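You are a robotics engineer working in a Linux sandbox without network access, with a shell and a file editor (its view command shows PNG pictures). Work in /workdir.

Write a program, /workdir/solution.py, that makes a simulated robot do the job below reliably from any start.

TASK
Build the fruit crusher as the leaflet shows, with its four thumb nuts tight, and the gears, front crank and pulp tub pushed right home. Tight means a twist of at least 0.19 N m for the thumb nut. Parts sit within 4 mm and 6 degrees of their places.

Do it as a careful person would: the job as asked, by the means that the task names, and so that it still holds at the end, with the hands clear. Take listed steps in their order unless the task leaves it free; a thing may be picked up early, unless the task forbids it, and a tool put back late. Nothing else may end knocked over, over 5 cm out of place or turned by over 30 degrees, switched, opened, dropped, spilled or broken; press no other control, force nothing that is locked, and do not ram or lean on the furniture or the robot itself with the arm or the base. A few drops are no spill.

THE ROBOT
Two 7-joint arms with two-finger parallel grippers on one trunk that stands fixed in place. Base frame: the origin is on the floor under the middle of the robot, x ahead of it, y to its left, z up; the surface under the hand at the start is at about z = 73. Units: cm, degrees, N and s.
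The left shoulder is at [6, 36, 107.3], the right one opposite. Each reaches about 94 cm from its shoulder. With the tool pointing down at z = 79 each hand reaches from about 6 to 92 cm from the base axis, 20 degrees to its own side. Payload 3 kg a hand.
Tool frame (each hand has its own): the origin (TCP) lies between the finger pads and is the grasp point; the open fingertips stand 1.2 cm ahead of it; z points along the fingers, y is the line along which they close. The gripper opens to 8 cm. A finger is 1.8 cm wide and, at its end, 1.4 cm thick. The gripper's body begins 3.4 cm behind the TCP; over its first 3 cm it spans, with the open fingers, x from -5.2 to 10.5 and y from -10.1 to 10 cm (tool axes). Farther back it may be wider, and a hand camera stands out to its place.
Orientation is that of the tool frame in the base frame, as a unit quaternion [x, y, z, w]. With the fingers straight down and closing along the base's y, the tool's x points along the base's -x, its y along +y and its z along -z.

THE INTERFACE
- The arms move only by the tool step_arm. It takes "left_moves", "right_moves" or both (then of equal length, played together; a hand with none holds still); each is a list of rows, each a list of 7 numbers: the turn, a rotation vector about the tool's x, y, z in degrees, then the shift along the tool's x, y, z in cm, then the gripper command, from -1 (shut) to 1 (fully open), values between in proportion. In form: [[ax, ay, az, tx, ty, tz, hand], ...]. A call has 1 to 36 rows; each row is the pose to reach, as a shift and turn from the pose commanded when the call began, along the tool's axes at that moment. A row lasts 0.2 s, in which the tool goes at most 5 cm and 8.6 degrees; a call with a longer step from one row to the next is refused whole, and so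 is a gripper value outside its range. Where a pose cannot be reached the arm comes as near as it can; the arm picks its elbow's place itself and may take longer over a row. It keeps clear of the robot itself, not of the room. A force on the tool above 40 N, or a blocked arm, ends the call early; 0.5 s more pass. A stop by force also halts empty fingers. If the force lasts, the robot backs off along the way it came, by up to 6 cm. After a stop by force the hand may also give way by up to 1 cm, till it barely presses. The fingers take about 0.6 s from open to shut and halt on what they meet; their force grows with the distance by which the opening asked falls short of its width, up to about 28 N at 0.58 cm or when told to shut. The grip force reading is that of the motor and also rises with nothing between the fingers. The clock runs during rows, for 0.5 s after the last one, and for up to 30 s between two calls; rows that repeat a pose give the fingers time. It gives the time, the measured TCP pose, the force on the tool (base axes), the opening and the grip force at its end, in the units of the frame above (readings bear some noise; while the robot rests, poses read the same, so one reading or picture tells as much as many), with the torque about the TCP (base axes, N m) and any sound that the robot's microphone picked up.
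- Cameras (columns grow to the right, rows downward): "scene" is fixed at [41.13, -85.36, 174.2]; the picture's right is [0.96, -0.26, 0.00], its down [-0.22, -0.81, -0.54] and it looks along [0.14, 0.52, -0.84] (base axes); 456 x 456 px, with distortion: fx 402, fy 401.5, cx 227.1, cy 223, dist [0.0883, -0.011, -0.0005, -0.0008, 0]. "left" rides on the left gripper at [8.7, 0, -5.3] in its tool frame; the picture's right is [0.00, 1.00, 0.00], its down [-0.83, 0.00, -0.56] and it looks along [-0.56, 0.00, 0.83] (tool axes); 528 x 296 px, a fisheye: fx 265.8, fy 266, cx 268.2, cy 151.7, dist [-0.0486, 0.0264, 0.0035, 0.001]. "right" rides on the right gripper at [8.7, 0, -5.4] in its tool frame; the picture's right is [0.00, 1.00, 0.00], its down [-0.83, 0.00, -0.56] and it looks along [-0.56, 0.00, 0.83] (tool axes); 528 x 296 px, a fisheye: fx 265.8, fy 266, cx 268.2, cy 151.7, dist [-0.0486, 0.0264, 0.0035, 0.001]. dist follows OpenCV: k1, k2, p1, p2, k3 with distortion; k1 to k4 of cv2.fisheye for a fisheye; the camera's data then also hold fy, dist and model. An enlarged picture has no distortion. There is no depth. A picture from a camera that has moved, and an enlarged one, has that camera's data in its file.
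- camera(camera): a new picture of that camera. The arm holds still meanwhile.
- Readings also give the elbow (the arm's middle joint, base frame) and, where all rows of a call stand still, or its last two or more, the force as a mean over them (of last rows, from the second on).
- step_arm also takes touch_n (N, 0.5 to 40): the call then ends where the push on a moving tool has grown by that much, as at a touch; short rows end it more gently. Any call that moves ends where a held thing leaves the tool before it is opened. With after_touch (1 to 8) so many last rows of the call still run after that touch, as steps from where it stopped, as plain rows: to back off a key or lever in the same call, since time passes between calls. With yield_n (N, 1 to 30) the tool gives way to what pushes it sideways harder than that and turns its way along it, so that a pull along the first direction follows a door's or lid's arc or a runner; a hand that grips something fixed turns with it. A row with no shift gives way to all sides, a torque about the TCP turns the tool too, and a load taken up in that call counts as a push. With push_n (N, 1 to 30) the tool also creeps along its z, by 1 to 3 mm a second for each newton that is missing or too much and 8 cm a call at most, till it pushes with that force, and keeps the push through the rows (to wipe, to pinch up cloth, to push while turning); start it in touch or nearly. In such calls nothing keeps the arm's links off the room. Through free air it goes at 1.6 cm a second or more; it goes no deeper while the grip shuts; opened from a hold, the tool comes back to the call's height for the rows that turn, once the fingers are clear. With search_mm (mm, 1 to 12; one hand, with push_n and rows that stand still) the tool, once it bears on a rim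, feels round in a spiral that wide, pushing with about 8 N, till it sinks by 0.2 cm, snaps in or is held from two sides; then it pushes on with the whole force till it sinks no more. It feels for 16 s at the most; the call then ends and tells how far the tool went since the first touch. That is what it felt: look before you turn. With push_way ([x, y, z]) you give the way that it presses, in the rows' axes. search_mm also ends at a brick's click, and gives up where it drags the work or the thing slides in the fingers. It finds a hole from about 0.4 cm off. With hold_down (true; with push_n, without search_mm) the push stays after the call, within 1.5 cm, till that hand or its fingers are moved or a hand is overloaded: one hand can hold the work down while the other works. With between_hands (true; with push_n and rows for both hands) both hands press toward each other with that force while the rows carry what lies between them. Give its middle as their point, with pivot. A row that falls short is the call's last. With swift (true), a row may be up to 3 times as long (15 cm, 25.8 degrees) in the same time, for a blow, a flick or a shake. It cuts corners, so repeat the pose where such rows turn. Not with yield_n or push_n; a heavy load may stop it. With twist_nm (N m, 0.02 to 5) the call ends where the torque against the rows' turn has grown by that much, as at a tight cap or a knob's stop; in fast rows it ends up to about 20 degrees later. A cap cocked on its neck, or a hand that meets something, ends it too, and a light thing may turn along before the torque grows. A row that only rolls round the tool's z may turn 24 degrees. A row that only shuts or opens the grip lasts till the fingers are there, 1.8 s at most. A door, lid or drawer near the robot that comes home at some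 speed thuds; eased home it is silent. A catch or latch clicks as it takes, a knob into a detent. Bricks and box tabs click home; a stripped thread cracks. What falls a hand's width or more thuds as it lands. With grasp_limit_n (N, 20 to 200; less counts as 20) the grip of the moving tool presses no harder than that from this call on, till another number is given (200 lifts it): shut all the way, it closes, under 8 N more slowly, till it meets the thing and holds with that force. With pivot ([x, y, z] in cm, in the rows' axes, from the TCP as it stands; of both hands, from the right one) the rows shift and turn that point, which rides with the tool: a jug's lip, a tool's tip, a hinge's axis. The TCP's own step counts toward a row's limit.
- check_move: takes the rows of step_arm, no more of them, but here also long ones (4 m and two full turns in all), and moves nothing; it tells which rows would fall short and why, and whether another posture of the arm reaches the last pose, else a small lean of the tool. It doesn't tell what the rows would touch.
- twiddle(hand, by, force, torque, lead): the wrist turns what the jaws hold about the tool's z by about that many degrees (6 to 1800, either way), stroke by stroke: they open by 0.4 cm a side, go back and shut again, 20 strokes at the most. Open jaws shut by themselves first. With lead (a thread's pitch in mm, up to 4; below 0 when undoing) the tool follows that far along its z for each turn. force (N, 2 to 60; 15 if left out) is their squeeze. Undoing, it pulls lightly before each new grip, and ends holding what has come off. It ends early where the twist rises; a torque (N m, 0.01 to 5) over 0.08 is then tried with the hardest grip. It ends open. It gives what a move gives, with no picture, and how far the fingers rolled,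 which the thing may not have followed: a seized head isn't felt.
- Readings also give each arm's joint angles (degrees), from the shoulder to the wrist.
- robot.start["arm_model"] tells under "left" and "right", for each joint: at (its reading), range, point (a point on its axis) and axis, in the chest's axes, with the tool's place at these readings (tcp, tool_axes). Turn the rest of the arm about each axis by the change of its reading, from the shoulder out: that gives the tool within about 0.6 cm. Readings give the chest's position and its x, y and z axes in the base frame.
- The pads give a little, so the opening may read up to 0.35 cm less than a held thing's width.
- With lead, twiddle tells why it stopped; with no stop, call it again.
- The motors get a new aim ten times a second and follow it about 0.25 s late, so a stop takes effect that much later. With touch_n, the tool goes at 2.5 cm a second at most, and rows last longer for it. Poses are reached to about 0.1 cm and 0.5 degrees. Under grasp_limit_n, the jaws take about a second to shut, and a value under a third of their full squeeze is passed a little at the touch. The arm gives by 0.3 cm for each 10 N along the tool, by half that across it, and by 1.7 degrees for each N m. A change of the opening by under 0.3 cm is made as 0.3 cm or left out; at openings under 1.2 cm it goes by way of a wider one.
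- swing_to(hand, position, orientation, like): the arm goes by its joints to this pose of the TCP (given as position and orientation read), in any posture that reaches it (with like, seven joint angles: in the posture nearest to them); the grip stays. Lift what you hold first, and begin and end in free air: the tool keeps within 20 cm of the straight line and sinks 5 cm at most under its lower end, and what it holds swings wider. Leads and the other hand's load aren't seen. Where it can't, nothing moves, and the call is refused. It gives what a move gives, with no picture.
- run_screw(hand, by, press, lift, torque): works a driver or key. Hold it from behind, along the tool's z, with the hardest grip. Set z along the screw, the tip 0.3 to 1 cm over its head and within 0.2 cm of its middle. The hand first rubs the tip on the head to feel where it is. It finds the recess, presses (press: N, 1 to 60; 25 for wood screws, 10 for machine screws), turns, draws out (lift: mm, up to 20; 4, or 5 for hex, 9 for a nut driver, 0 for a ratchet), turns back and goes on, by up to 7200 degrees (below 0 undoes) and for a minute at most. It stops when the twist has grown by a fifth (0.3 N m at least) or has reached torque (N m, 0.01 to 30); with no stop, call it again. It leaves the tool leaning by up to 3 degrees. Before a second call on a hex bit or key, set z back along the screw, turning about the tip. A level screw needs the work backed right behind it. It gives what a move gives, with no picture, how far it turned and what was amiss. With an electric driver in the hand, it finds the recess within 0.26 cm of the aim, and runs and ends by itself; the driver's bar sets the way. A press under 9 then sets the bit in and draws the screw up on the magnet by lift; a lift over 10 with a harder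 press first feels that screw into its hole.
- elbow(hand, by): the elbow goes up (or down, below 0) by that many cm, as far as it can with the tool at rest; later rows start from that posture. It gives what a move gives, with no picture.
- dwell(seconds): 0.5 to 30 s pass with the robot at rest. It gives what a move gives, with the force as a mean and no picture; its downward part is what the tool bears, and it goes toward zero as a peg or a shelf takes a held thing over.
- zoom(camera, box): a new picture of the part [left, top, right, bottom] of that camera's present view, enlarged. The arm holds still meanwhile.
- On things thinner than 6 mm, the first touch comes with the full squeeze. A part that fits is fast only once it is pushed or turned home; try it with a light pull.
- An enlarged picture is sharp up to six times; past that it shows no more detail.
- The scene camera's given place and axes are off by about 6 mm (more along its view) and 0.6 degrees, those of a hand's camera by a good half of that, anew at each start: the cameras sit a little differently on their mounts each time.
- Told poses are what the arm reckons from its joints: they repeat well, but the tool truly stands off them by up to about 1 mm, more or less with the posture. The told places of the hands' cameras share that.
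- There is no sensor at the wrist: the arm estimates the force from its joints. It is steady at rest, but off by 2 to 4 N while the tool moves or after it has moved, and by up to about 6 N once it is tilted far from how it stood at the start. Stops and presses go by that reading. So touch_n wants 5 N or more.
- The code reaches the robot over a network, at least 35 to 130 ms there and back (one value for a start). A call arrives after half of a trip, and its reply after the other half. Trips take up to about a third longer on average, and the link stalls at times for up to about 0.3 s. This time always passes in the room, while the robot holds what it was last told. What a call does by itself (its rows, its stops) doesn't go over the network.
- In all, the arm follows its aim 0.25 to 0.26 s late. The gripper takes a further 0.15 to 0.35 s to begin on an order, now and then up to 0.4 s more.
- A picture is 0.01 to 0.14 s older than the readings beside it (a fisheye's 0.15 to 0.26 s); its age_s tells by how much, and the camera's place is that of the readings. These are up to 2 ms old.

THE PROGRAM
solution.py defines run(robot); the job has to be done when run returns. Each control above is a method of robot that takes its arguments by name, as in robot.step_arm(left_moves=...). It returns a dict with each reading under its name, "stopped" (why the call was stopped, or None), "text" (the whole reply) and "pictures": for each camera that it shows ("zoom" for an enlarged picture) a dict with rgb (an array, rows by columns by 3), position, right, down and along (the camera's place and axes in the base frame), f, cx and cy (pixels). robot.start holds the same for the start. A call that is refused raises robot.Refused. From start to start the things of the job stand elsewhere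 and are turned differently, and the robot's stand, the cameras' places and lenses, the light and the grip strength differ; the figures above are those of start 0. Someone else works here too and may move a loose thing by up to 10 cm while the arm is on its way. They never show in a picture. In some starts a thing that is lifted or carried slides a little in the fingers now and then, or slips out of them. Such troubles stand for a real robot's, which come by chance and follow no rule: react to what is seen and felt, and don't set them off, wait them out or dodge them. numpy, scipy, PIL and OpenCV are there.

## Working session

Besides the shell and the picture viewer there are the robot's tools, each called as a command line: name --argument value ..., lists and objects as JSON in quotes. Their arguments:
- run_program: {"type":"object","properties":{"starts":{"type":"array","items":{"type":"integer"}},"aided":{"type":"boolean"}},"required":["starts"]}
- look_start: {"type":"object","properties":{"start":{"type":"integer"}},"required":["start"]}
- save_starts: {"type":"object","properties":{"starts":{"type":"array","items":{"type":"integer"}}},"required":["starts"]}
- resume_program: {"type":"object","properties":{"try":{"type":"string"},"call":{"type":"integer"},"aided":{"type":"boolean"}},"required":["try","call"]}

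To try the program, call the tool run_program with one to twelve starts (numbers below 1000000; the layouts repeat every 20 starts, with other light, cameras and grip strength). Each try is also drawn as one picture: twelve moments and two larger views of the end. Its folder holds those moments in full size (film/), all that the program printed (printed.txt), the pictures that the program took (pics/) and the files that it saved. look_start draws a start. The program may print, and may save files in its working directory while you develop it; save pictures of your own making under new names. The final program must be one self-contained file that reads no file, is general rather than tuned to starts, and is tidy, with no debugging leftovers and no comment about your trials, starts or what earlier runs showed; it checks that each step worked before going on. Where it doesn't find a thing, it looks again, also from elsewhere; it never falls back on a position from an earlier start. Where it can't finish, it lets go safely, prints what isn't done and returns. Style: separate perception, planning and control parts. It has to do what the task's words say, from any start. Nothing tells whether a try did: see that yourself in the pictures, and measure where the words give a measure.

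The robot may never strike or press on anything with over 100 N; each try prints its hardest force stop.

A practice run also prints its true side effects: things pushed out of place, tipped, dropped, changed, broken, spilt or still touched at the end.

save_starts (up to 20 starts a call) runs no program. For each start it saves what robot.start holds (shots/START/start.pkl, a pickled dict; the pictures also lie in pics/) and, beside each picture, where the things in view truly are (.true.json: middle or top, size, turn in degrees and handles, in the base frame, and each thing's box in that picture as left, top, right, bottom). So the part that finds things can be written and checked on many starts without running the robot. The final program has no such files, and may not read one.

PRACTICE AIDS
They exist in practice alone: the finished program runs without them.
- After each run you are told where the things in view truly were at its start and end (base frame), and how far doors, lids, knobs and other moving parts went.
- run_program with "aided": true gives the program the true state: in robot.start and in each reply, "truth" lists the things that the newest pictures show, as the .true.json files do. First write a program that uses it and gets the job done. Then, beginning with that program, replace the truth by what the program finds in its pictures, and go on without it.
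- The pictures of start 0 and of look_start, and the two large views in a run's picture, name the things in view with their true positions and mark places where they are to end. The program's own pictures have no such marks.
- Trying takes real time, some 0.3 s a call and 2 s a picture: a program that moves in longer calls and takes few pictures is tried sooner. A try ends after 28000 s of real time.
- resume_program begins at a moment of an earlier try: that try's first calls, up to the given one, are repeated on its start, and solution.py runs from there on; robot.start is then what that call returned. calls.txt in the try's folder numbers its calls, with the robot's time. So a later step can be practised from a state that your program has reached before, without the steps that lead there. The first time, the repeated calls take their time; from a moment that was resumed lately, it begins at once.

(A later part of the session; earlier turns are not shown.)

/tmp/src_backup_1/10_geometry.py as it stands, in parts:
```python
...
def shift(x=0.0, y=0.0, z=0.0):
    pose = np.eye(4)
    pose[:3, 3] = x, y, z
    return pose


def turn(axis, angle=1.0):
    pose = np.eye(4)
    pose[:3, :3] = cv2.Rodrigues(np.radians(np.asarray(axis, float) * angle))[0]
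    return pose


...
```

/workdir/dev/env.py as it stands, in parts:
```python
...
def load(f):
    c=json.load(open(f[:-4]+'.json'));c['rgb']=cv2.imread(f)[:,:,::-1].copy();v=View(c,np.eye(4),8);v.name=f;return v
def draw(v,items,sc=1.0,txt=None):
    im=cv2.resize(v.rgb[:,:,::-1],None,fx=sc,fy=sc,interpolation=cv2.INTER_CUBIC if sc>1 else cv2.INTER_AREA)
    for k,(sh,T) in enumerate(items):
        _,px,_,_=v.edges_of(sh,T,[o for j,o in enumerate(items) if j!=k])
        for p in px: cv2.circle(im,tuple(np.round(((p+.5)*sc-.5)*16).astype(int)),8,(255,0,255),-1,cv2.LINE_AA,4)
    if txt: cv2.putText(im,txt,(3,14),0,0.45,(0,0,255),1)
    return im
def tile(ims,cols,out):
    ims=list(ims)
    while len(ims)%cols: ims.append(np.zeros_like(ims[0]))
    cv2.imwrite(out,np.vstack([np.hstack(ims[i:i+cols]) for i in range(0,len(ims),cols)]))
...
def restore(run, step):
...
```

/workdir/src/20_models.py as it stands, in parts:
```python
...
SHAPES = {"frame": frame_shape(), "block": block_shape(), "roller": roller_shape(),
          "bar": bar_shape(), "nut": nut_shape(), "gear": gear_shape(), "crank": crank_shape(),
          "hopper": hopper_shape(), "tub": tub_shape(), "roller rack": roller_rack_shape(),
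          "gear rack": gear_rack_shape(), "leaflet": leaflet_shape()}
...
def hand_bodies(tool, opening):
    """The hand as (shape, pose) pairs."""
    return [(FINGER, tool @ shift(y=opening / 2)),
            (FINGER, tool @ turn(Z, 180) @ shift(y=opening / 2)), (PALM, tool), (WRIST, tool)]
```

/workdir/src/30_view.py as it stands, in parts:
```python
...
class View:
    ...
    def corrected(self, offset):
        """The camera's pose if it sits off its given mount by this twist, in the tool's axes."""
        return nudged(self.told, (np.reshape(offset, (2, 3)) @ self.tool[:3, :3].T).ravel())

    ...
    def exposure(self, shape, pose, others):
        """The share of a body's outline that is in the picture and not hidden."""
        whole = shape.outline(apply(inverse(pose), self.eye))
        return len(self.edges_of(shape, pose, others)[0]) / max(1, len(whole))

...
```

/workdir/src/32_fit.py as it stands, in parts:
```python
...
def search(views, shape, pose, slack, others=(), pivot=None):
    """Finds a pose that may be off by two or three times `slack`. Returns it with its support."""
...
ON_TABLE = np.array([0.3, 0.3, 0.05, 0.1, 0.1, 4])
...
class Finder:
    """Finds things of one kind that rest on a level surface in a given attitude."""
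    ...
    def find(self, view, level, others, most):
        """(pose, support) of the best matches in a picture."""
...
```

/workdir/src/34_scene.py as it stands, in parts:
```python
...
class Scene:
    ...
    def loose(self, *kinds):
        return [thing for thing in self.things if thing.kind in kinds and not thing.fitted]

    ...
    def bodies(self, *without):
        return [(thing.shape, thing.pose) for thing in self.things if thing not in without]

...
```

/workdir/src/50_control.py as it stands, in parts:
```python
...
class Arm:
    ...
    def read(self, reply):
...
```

```bash
cd /workdir && f() { grep -aE 'OWN DROP|make out|SETBACK|action|=====|heard|locate.* 0\.[0-4][0-9]*$' runs/046_start$1/log.txt | sed -n "/===== $2 /,/===== $3 /p" | cut -c1-170 | head -$4; echo; }; f 243 9 13 50; f 246 18 19 14;  f 245 18 19 16
```

```text
[584 1144s] ===== 9 rear left thumb nut
[584 1145s] action Move left nut [52.2  29.41 74.31] -3.252 direct
[595 1161s]     T heard: thud
[595 1161s] OWN DROP nut [59.66 22.68 94.76]
[595 1161s] SETBACK rear left thumb nut own drop
[609 1180s] make out nut [([62.3, 28.7, 74.1], [0.09, 0.96, 0.27], 0.89), ([62.3, 28.7, 74.1], [-0.02, 0.96, 0.27], 0.88), ([61.9, 29.2, 72.9], [-0.1, 0.03, 0.99], 0.41),
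[609 1181s] action Move right nut [43.31 26.65 74.5 ] -2.874 direct
[642 1376s] ===== 10 front left thumb nut
[642 1376s] action Move right nut [48.05 17.5  74.31] -1.882 direct
[674 1661s] ===== 11 rear right thumb nut
[674 1667s] action Stroke left nut [62.31 28.67 74.09] 0.272 DETOUR
[694 1716s] make out nut [([43.7, 13.3, 74.3], [0.11, 0.99, 0.01], 0.84), ([43.7, 13.3, 74.3], [-0.02, 1.0, 0.01], 0.83), ([43.5, 13.2, 75.0], [-0.03, 1.0, -0.05], 0.37),
[694 1716s] action Move left nut [43.68 13.28 74.29] 5.416 DETOUR
[705 1733s] OWN DROP nut [43.   11.47 84.59]
[705 1733s] SETBACK rear right thumb nut own drop
[719 1760s] make out nut [([43.5, 13.4, 74.3], [-0.18, 0.98, 0.01], 0.82), ([43.5, 13.4, 74.3], [-0.19, 0.98, 0.01], 0.79), ([43.3, 13.3, 75.0], [-0.02, 1.0, -0.05], 0.4)
[719 1760s] action Move left nut [43.55 13.39 74.27] 5.439 DETOUR
[748 1819s] make out nut [([43.9, 15.5, 74.6], [-0.01, -0.01, 1.0], 0.77), ([43.9, 15.5, 74.6], [0.01, 0.01, 1.0], 0.76), ([43.9, 15.5, 74.6], [-0.01, -0.01, 1.0], 0.76),
[748 1820s] action Move right nut [43.9  15.55 74.58] -1.51 direct
[781 2094s] ===== 12 front right thumb nut
[781 2133s] SETBACK front right thumb nut no nut can be brought to its place
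[794 2169s] make out nut [([82.5, -27.7, 75.6], [-0.01, 0.25, -0.97], 0.32), ([82.6, -28.0, 76.0], [0.07, -0.21, -0.98], 0.32), ([82.5, -27.4, 75.6], [-0.11, -0.04, 0.99]
[803 2185s] make out nut [([58.2, -18.4, 76.2], [-0.05, 0.99, 0.1], 0.43), ([54.6, -18.3, 75.5], [-0.14, 0.99, 0.08], 0.39), ([62.8, -16.9, 76.0], [0.0, -0.12, -0.99], 0.
[812 2195s] make out nut []
[821 2207s] make out nut [([45.1, -33.7, 74.4], [-0.05, 0.98, 0.19], 0.38), ([45.2, -33.8, 75.0], [-0.03, 0.98, 0.2], 0.36), ([46.0, -33.7, 74.9], [0.17, 0.09, -0.98], 0.
[833 2232s] make out nut [([69.5, -18.3, 75.2], [0.02, 0.99, 0.12], 0.45), ([67.9, -18.1, 74.5], [-0.11, 0.98, 0.14], 0.39), ([69.4, -18.3, 75.7], [-0.01, 0.99, 0.11], 0.
[845 2250s] make out nut [([56.9, -15.9, 76.0], [-0.12, 0.09, -0.99], 0.54), ([56.9, -15.9, 75.7], [0.08, 0.14, -0.99], 0.49), ([57.3, -18.3, 76.5], [-0.12, 0.99, 0.1], 0
[854 2265s] make out nut [([66.4, -44.3, 74.1], [0.1, 0.16, 0.98], 0.39), ([66.5, -44.9, 73.9], [0.25, 0.97, 0.07], 0.38), ([65.7, -44.9, 75.0], [0.06, 1.0, 0.02], 0.38),
[867 2288s] make out nut [([39.2, -32.3, 72.8], [-0.2, -0.05, 0.98], 0.51), ([39.2, -32.5, 72.9], [0.2, 0.04, 0.98], 0.48), ([43.4, -33.4, 76.2], [-0.08, 0.89, 0.44], 0.3
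[867 2298s] action Stroke left nut [ 39.23 -32.51  72.89] 1.502 DETOUR
[879 2327s] locate crank [ 0.07  0.11 -0.07 -0.23 -0.15  1.4 ] 0.103
[889 2341s] make out crank [([36.6, -17.7, 74.1], [0.0, -0.0, 1.0], 0.75), ([36.6, -17.7, 74.1], [0.0, -0.0, 1.0], 0.75), ([44.0, -22.4, 74.1], [0.02, 0.01, 1.0], 0.41), 
[898 2359s] make out nut [([37.7, -19.3, 74.6], [-0.11, 0.96, 0.26], 0.34), ([37.6, -19.0, 74.6], [-0.0, 0.95, 0.3], 0.34), ([42.3, -20.9, 75.0], [-0.26, 0.94, 0.21], 0.3
[907 2374s] make out nut [([38.0, -19.2, 75.0], [0.07, 0.99, 0.14], 0.35), ([37.0, -19.2, 73.5], [0.27, 0.0, -0.96], 0.33), ([42.6, -20.9, 75.0], [-0.2, 0.96, 0.18], 0.32
[916 2389s] make out nut [([18.7, -12.6, 76.8], [-0.05, 0.23, 0.97], 0.3), ([18.7, -12.6, 76.8], [0.06, -0.23, 0.97], 0.29), ([18.6, -11.9, 73.9], [-0.17, 0.99, 0.01], 0.
[929 2414s] make out nut [([22.7, -15.1, 77.4], [-0.22, 0.95, 0.2], 0.29), ([20.9, -14.4, 75.8], [0.01, 0.97, 0.23], 0.28), ([20.5, -14.2, 74.3], [-0.0, 0.97, 0.24], 0.26
[942 2439s] make out nut [([22.9, -6.3, 75.5], [0.04, 0.98, 0.21], 0.25), ([24.0, -7.1, 74.8], [0.19, 0.97, 0.15], 0.24), ([23.7, -8.0, 75.2], [-0.2, -0.08, 0.98], 0.21),
[951 2456s] make out nut [([25.7, -11.8, 74.3], [-0.01, 0.97, 0.24], 0.26), ([26.0, -12.0, 74.6], [0.02, 0.99, 0.11], 0.24), ([26.0, -11.9, 75.2], [-0.09, 1.0, -0.03], 0.
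[966 2484s] make out nut [([26.0, -21.0, 75.4], [-0.05, 0.98, 0.2], 0.27), ([26.6, -19.9, 74.4], [0.11, -0.01, 0.99], 0.24), ([26.0, -21.0, 75.0], [-0.11, -0.24, -0.96], 
[977 2501s] make out nut [([20.1, -14.1, 76.4], [0.03, -0.03, 1.0], 0.3), ([20.8, -13.0, 76.9], [-0.04, 0.99, 0.13], 0.29), ([20.1, -14.1, 76.5], [-0.04, 0.04, 1.0], 0.28
[986 2517s] make out nut [([24.3, -22.6, 77.8], [-0.23, -0.03, 0.97], 0.42), ([24.3, -22.6, 77.8], [0.19, -0.01, 0.98], 0.42), ([24.1, -22.5, 75.3], [-0.07, 0.03, 1.0], 0
[998 2538s] make out nut [([25.8, -17.6, 75.0], [-0.08, 0.99, -0.09], 0.36), ([27.7, -16.7, 73.8], [0.15, 0.96, 0.22], 0.3), ([26.2, -17.5, 74.1], [-0.0, 0.97, 0.22], 0.2
[1007 2553s] make out nut [([19.3, -24.2, 73.9], [-0.04, 0.98, 0.21], 0.44), ([19.7, -23.6, 75.6], [0.05, 0.97, 0.22], 0.42), ([19.7, -24.4, 76.2], [-0.16, -0.0, 0.99], 0
[1020 2573s] make out nut [([54.9, -6.2, 76.2], [0.02, 1.0, 0.02], 0.86), ([54.9, -5.0, 76.2], [-0.03, -0.03, -1.0], 0.68), ([54.5, -5.0, 76.1], [0.0, -0.01, 1.0], 0.57),
[1020 2594s] SETBACK front right thumb nut no nut can be brought to its place
[1034 2627s] make out nut [([36.9, -19.1, 73.7], [-0.17, 0.98, 0.08], 0.41), ([43.3, -20.9, 74.9], [0.1, 0.98, 0.17], 0.37), ([36.7, -19.4, 73.7], [-0.09, 0.99, -0.1], 0.
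[1044 2643s] make out nut [([59.6, 9.8, 74.1], [-0.09, 0.98, 0.16], 0.4), ([60.6, 7.9, 74.8], [0.17, 0.98, 0.07], 0.32), ([60.6, 8.1, 74.8], [0.13, 0.98, 0.13], 0.31), ([
[1056 2663s] make out nut []
[1065 2676s] make out nut [([59.7, 9.9, 73.5], [0.06, 0.97, 0.22], 0.5), ([59.0, 8.6, 76.4], [-0.1, 0.97, 0.22], 0.31), ([66.8, 6.8, 72.1], [0.09, 0.96, 0.27], 0.3), ([63
[1065 2685s] action Move left nut [64.53 10.95 75.48] 1.57 DETOUR

[1508 3174s] ===== 18 pulp tub
[1508 3174s] action Move left tub [72.27  5.27 75.47] -0.083 direct
[1512 3180s] locate tub [-0.38 -0.86  0.   -0.15  0.14  0.86] 0.225
[1512 3180s] SETBACK pulp tub the tub is not where it was
[1525 3200s] make out tub [([70.6, 2.5, 72.9], [0.01, 0.0, 1.0], 0.83), ([70.6, 2.5, 72.9], [0.01, 0.0, 1.0], 0.83), ([70.6, 2.5, 72.9], [0.01, 0.0, 1.0], 0.83), ([69.6, 
[1525 3200s] action Move left tub [70.09  4.2  75.41] -0.009 direct
[1531 3209s] SETBACK pulp tub something is in the hand's way
[1533 3212s] action Move left tub [70.09  4.27 75.48] 0.194 direct
[1539 3219s] SETBACK pulp tub something is in the hand's way
[1541 3222s] action Move left tub [70.07  4.26 75.5 ] 1.74 direct
[1547 3232s] SETBACK pulp tub something is in the hand's way
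[1549 3236s] action Move right tub [70.11  4.2  75.51] 3.732 direct
[1558 3251s] SETBACK pulp tub something is in the hand's way

[1786 3868s] ===== 18 pulp tub
[1786 3874s] action Move right tub [61.46  1.   75.52] 1.472 DETOUR
[1798 3896s] OWN DROP tub [61.52  5.54 87.52]
[1798 3896s] SETBACK pulp tub own drop
[1812 3916s] make out tub [([62.4, 2.9, 73.0], [0.0, 0.0, 1.0], 0.85), ([62.4, 2.9, 73.0], [0.0, 0.0, 1.0], 0.85), ([62.4, 2.9, 73.0], [0.0, 0.0, 1.0], 0.85), ([64.4, 5.1
[1812 3922s] action Move right tub [60.62  2.77 75.54] 1.45 DETOUR
[1819 3937s] SETBACK pulp tub something is in the hand's way
[1821 3946s] action Move right tub [60.62  2.74 75.5 ] 1.453 DETOUR
[1828 3958s] SETBACK pulp tub something is in the hand's way
[1830 3968s] action Move left tub [60.59  2.76 75.49] 1.451 DETOUR
[1851 4007s] action Move left tub [57.09  5.04 75.54] -0.394 direct
```

```bash
cd /workdir && grep -ahE 'make out' runs/0[34]*/log.txt | python3 -c "
import sys,re,collections
d=collections.defaultdict(list)
for l in sys.stdin:
    m=re.search(r'make out ([\w ]+) \[\(\[([^]]*)\], \[([^]]*)\], ([\d.]+)',l)
    if m and float(m[4])>0.45: d[m[1]].append(float(m[4]))
for k,v in d.items(): print(k,sorted(v))
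"
f() { grep -aE 'OWN DROP|make out|SETBACK|action|=====|bore' runs/046_start$1/log.txt | sed -n "/===== $2 /,/===== $3 /p" | cut -c1-130 | head -$4; echo; }; f 241 14 15 14; f 243 13 15 34; f 247 14 15 14; f 240 13 14 10
cat > /tmp/t1.py <<'E'
exec(open('/workdir/dev/env.py').read())
def some(run,lo,hi):
    run=glob.glob(f'/workdir/runs/{run}*')[0]; recs=[]
    with open(run+'/views.pkl','rb') as f:
        while True:
            try: recs.append(pickle.load(f))
            except EOFError: break
    files=sorted(glob.glob(run+'/pics/*_zoom.png'),key=lambda f:int(f.split('/')[-1].split('_')[0]))
    print(len(files),len(recs))
some('046_start246',0,0)
E
python3 /tmp/t1.py; ls runs/046_start246/pics | head -8;  ls runs/046_start246/pics | tail -3; df -h /workdir | tail -1
```

```text
gear [0.47, 0.52, 0.67, 0.69, 0.73, 0.73, 0.73, 0.73, 0.74, 0.77, 0.78, 0.79]
block [0.48, 0.48, 0.48, 0.48, 0.48, 0.49, 0.49, 0.49, 0.51, 0.55, 0.56, 0.64, 0.66, 0.71, 0.71, 0.73, 0.74, 0.74, 0.75, 0.75, 0.76, 0.76, 0.77, 0.77, 0.78, 0.78, 0.79, 0.79, 0.79, 0.8, 0.81, 0.81, 0.82, 0.82, 0.84, 0.84, 0.84, 0.84, 0.84, 0.84, 0.84, 0.84, 0.85, 0.85, 0.85, 0.85, 0.86, 0.86, 0.87, 0.87, 0.87, 0.87, 0.88, 0.89, 0.89, 0.89, 0.89, 0.92]
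tub [0.46, 0.5, 0.5, 0.53, 0.63, 0.66, 0.8, 0.8, 0.83, 0.85, 0.85, 0.85, 0.85]
crank [0.68, 0.74, 0.74, 0.74, 0.75, 0.76, 0.77, 0.8, 0.81]
bar [0.75, 0.77, 0.79, 0.79, 0.86, 0.9, 0.91]
nut [0.49, 0.49, 0.49, 0.5, 0.51, 0.52, 0.54, 0.63, 0.66, 0.67, 0.69, 0.69, 0.7, 0.7, 0.71, 0.71, 0.74, 0.74, 0.74, 0.75, 0.75, 0.75, 0.75, 0.75, 0.77, 0.78, 0.78, 0.79, 0.79, 0.79, 0.8, 0.8, 0.8, 0.81, 0.81, 0.81, 0.82, 0.82, 0.82, 0.82, 0.84, 0.85, 0.86, 0.87, 0.87, 0.87, 0.89, 0.9, 1.0]
hopper [0.64, 0.79, 0.84, 0.86, 0.87, 0.92]
[1931 4034s] ===== 14 front gear
[1937 4040s] action Move right gear [ 45.37 -60.96  77.1 ] 9.79 direct
[1948 4061s] OWN DROP gear [ 57.68 -28.11  92.85]
[1948 4061s] SETBACK front gear own drop
[1968 4099s] make out gear [([60.2, -35.1, 73.8], [-0.0, 1.0, 0.0], 0.73), ([60.2, -35.1, 73.8], [-0.0, 1.0, 0.0], 0.73), ([60.2, 
[1968 4105s] action Move right gear [ 60.17 -35.07  73.76] 2.268 DETOUR
[1986 4155s] action Move right gear [ 35.99 -17.16  73.73] 5.493 DETOUR
[2018 4219s] make out gear [([35.8, -16.9, 76.0], [-0.5, 0.0, 0.87], 0.74), ([35.8, -16.9, 76.0], [-0.5, -0.0, 0.87], 0.74), ([35.
[2022 4226s] bore [0.18 0.8  0.29]
[2022 4226s] action Move right gear [ 35.73 -16.96  76.  ] 4.625 direct
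[2053 4297s] ===== 15 crank

[1404 3252s] ===== 13 rear gear
[1410 3262s] bore [0.76 0.35 0.29]
[1413 3265s] bore [0.78 0.29 0.24]
[1413 3265s] action Move right gear [ 42.6  -43.27  77.1 ] 7.592 direct
[1423 3281s] OWN DROP gear [ 43.14 -42.96  92.85]
[1423 3281s] SETBACK rear gear own drop
[1442 3310s] make out gear [([42.7, -43.3, 77.2], [-0.27, -0.0, 0.96], 0.69), ([42.7, -43.3, 77.2], [-0.27, -0.0, 0.96], 0.69), ([
[1445 3317s] bore [0.34 0.35 0.51]
[1448 3320s] bore [0.34 0.33 0.82]
[1448 3320s] action Move right gear [ 42.68 -43.24  77.14] 7.587 direct
[1480 3402s] ===== 14 front gear
[1486 3408s] action Move right gear [ 41.24 -48.53  77.28] 8.212 direct
[1497 3429s] OWN DROP gear [ 57.55 -21.98  92.84]
[1497 3429s] SETBACK front gear own drop
[1521 3466s] make out gear [([44.6, -47.9, 74.6], [-0.16, 0.2, 0.97], 0.29), ([41.2, -48.3, 76.6], [0.4, 0.09, 0.91], 0.28), ([41.
[1531 3488s] make out gear [([62.5, -33.2, 76.8], [-0.27, -0.08, 0.96], 0.28), ([58.4, -33.4, 77.0], [-0.34, -0.1, 0.93], 0.27), (
[1543 3515s] make out gear [([41.7, -48.5, 75.1], [-0.21, 0.18, 0.96], 0.32), ([42.8, -43.6, 75.5], [-0.12, 0.03, 0.99], 0.32), ([
[1554 3536s] make out gear [([58.4, -16.2, 74.7], [-0.35, -0.05, 0.94], 0.39), ([58.5, -16.1, 74.7], [-0.2, -0.03, 0.98], 0.38), (
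[1563 3554s] make out gear [([56.1, -33.4, 76.3], [-0.22, -0.1, 0.97], 0.3), ([55.7, -33.3, 74.3], [-0.11, -0.06, 0.99], 0.28), ([
[1576 3581s] make out gear [([42.5, -43.2, 75.5], [0.02, -0.04, 1.0], 0.3), ([45.6, -44.8, 75.9], [-0.27, 0.0, 0.96], 0.26), ([43.
[1588 3608s] make out gear [([42.6, -43.1, 76.5], [-0.23, -0.09, 0.97], 0.32), ([42.6, -43.2, 75.4], [-0.29, 0.09, 0.95], 0.29), (
[1597 3625s] make out gear [([60.0, -16.1, 77.5], [-0.27, 0.11, 0.96], 0.38), ([67.0, -19.2, 75.9], [-0.27, 0.02, 0.96], 0.33), ([
[1609 3650s] make out gear [([63.8, -33.1, 74.0], [-0.05, 0.01, 1.0], 0.33), ([63.8, -33.2, 74.0], [-0.42, 0.0, 0.91], 0.32), ([58
[1621 3674s] make out gear [([42.4, -43.3, 74.9], [-0.33, -0.17, 0.93], 0.32), ([40.9, -48.7, 75.4], [0.11, -0.03, 0.99], 0.31), (
[1631 3693s] make out gear [([64.8, -44.3, 74.3], [-0.23, 0.01, 0.97], 0.3), ([64.6, -44.3, 77.6], [-0.25, -0.01, 0.97], 0.28), ([
[1643 3718s] make out gear [([61.0, -45.5, 77.5], [-0.26, -0.0, 0.97], 0.27), ([61.0, -45.5, 77.5], [-0.26, 0.0, 0.97], 0.26), ([6
[1655 3746s] make out gear [([64.8, -33.3, 74.3], [-0.11, -0.05, 0.99], 0.3), ([64.4, -33.2, 74.4], [-0.27, -0.01, 0.96], 0.28), (
[1668 3772s] make out gear [([67.4, -19.4, 76.4], [-0.5, 0.02, 0.87], 0.38), ([67.8, -19.4, 76.0], [-0.25, -0.01, 0.97], 0.37), ([
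[1691 3818s] make out gear [([49.7, -4.0, 77.0], [-0.43, 0.02, 0.9], 0.27), ([49.7, -3.5, 75.8], [-0.25, -0.02, 0.97], 0.26), ([49
[1700 3836s] make out gear [([49.7, -3.4, 77.8], [-0.37, 0.01, 0.93], 0.28), ([49.7, -3.2, 75.3], [-0.08, -0.01, 1.0], 0.26), ([49
[1712 3858s] make out gear [([49.7, -16.9, 75.0], [-0.43, 0.0, 0.9], 0.24), ([49.7, -16.9, 75.0], [-0.1, -0.01, 1.0], 0.22), ([44.
[1721 3874s] make out gear [([49.4, -16.1, 77.3], [-0.22, 0.1, 0.97], 0.28), ([49.6, -16.5, 76.1], [-0.02, -0.1, 1.0], 0.28), ([49
[1734 3892s] make out gear []
[1766 3951s] make out gear [([55.8, -33.3, 74.7], [-0.09, 0.02, 1.0], 0.27), ([57.7, -33.2, 74.6], [-0.3, -0.0, 0.95], 0.27), ([57

[754 2139s] ===== 14 front gear
[760 2146s] action Move right gear [ 38.32 -50.09  77.13] 8.42 direct
[771 2166s] OWN DROP gear [ 47.73 -22.13  92.81]
[771 2166s] SETBACK front gear own drop
[793 2194s] make out gear [([48.2, -32.1, 73.7], [0.0, 1.0, -0.0], 0.73), ([48.2, -32.1, 73.7], [-0.0, 1.0, 0.0], 0.72), ([48.2, -
[793 2200s] action Move right gear [ 48.16 -32.09  73.74] 2.594 DETOUR
[812 2236s] action Move right gear [69.98  5.78 73.75] 7.148 DETOUR
[842 2289s] make out gear [([40.2, 31.4, 76.0], [-0.54, -0.0, 0.84], 0.73), ([40.2, 31.4, 76.0], [-0.46, 0.0, 0.89], 0.73), ([40.2
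[845 2294s] bore [0.06 0.74 0.1 ]
[845 2294s] action Move left gear [40.16 31.41 76.01] -1.067 direct
[882 2373s] ===== 15 crank

[831 2408s] ===== 13 rear gear
[837 2416s] bore [0.58 0.04 0.07]
[840 2418s] bore [0.54 0.09 0.08]
[840 2419s] action Move right gear [ 45.86 -58.99  77.16] 9.588 direct
[850 2433s] OWN DROP gear [ 52.65 -52.89  92.95]
[850 2433s] SETBACK rear gear own drop
[867 2455s] make out gear []
[876 2469s] make out gear [([46.7, -57.6, 75.1], [-0.23, -0.03, 0.97], 0.23), ([46.7, -57.5, 74.9], [-0.28, 0.05, 0.96], 0.21), ([
[885 2483s] make out gear [([60.0, -49.7, 77.6], [-0.25, 0.0, 0.97], 0.16), ([60.0, -49.7, 77.6], [-0.27, -0.0, 0.96], 0.15), ([60
[897 2506s] make out gear [([65.1, -60.8, 74.4], [-0.38, -0.1, 0.92], 0.26), ([66.4, -60.6, 74.4], [-0.3, 0.03, 0.95], 0.23), ([66

407 407
000_left.json
000_left.png
000_right.json
000_right.png
000_scene.json
000_scene.png
006_zoom.json
006_zoom.png
996_zoom.png
999_zoom.json
999_zoom.png
/dev/vda        252G  6.2G   75G   8% /
```

```bash
cd /workdir && cat >> dev/env.py <<'E'
class Views:
    """Views(run)[call] loads one view lazily."""
    def __init__(s,run):
        run=glob.glob(f'/workdir/runs/{run}*')[0]; recs=[]
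        with open(run+'/views.pkl','rb') as f:
            while True:
                try: recs.append(pickle.load(f))
                except EOFError: break
        files=sorted(glob.glob(run+'/pics/*_zoom.png'),key=lambda f:int(f.split('/')[-1].split('_')[0]))[-len(recs):]
        s.d={r['call']:(f,r) for f,r in zip(files,recs)}
    def between(s,a,b): return [c for c in s.d if a<=c<=b]
    def __getitem__(s,c):
        f,r=s.d[c]; v=load(f); v.__dict__.update(r); v.screens=hand_bodies(v.tool,v.opening)[:3]; v.pose=v.corrected(r['correction']); return v
E
cat > /tmp/t1.py <<'E'
exec(open('/workdir/dev/env.py').read())
V=Views('046_start246'); b=restore('046_start246',17); b.scene.things.remove(b.scene.loose('hopper')[0])
T=shift(82.8,15.8,73)@turn(Z,-162+90); ims=[]
for c in V.between(680,900):
    v=V[c]; e=v.exposure(SHAPES['hopper'],T,[])
    if e>0.5:
        r=search([v],SHAPES['hopper'],T,ON_TABLE,[])
        print(c,round(v.focal),round(e,2),round(r[1],2),[(p[:3,3].round(1).tolist(),round(x,2)) for p,x in Finder('hopper').find(v,b.scene.level,b.scene.bodies(),2)])
        ims.append(draw(v,[(SHAPES['hopper'],r[0])],0.8,str(c)))
tile(ims[:4],4,'/tmp/t.png')
E
python3 /tmp/t1.py; grep -aE 'OWN DROP|make out|SETBACK|action|=====' runs/046_start246/log.txt | sed -n "/===== 17 /,/===== 18 /p" | grep -aE 'tub|SETB' | cut -c1-110 | head -20
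```

```text
684 470 1.0 0.12 [([74.6, 3.2, 73.0], np.float64(0.24)), ([68.6, 2.7, 73.0], np.float64(0.3))]
690 576 0.77 0.08 [([74.3, 4.5, 72.8], np.float64(0.29)), ([75.0, 1.7, 72.9], np.float64(0.29))]
696 576 0.61 0.06 [([74.8, 2.9, 73.0], np.float64(0.28)), ([75.1, 5.7, 72.9], np.float64(0.29))]
699 576 0.9 0.07 []
702 574 0.51 0.12 [([76.1, 4.5, 72.9], np.float64(0.27))]
708 575 0.58 0.06 [([74.5, 1.6, 72.9], np.float64(0.29))]
717 577 0.54 0.07 []
724 471 1.0 0.1 []
728 472 1.0 0.1 [([70.1, 1.5, 73.0], np.float64(0.24)), ([69.4, 4.8, 73.0], np.float64(0.31))]
734 576 0.7 0.07 []
740 471 0.96 0.12 [([74.8, 2.8, 72.9], np.float64(0.24)), ([75.0, 5.3, 72.9], np.float64(0.3))]
743 471 1.0 0.12 [([74.7, 4.9, 72.9], np.float64(0.27)), ([75.4, 2.4, 72.9], np.float64(0.3))]
746 471 1.0 0.11 [([68.5, -6.4, 73.0], np.float64(0.31)), ([68.4, -8.7, 73.0], np.float64(0.46))]
758 472 1.0 0.14 [([74.8, 2.8, 73.0], np.float64(0.29)), ([75.1, 5.5, 73.0], np.float64(0.29))]
761 471 0.85 0.08 []
897 472 1.0 0.09 [([68.7, 0.1, 73.0], np.float64(0.32)), ([67.1, 0.4, 72.9], np.float64(0.18))]
[679 2087s] SETBACK hopper own drop
[720 2153s] make out tub [([72.4, 3.5, 73.0], [0.0, 0.0, 1.0], 0.8), ([72.4, 3.5, 73.0], [0.0, 0.0, 1.0], 0.8)
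[920 2401s] SETBACK hopper no hopper can be found
[1106 2646s] SETBACK hopper no hopper can be found
[1301 2903s] SETBACK hopper no hopper can be found
[1506 3169s] SETBACK hopper no hopper can be found
[1508 3174s] ===== 18 pulp tub
```

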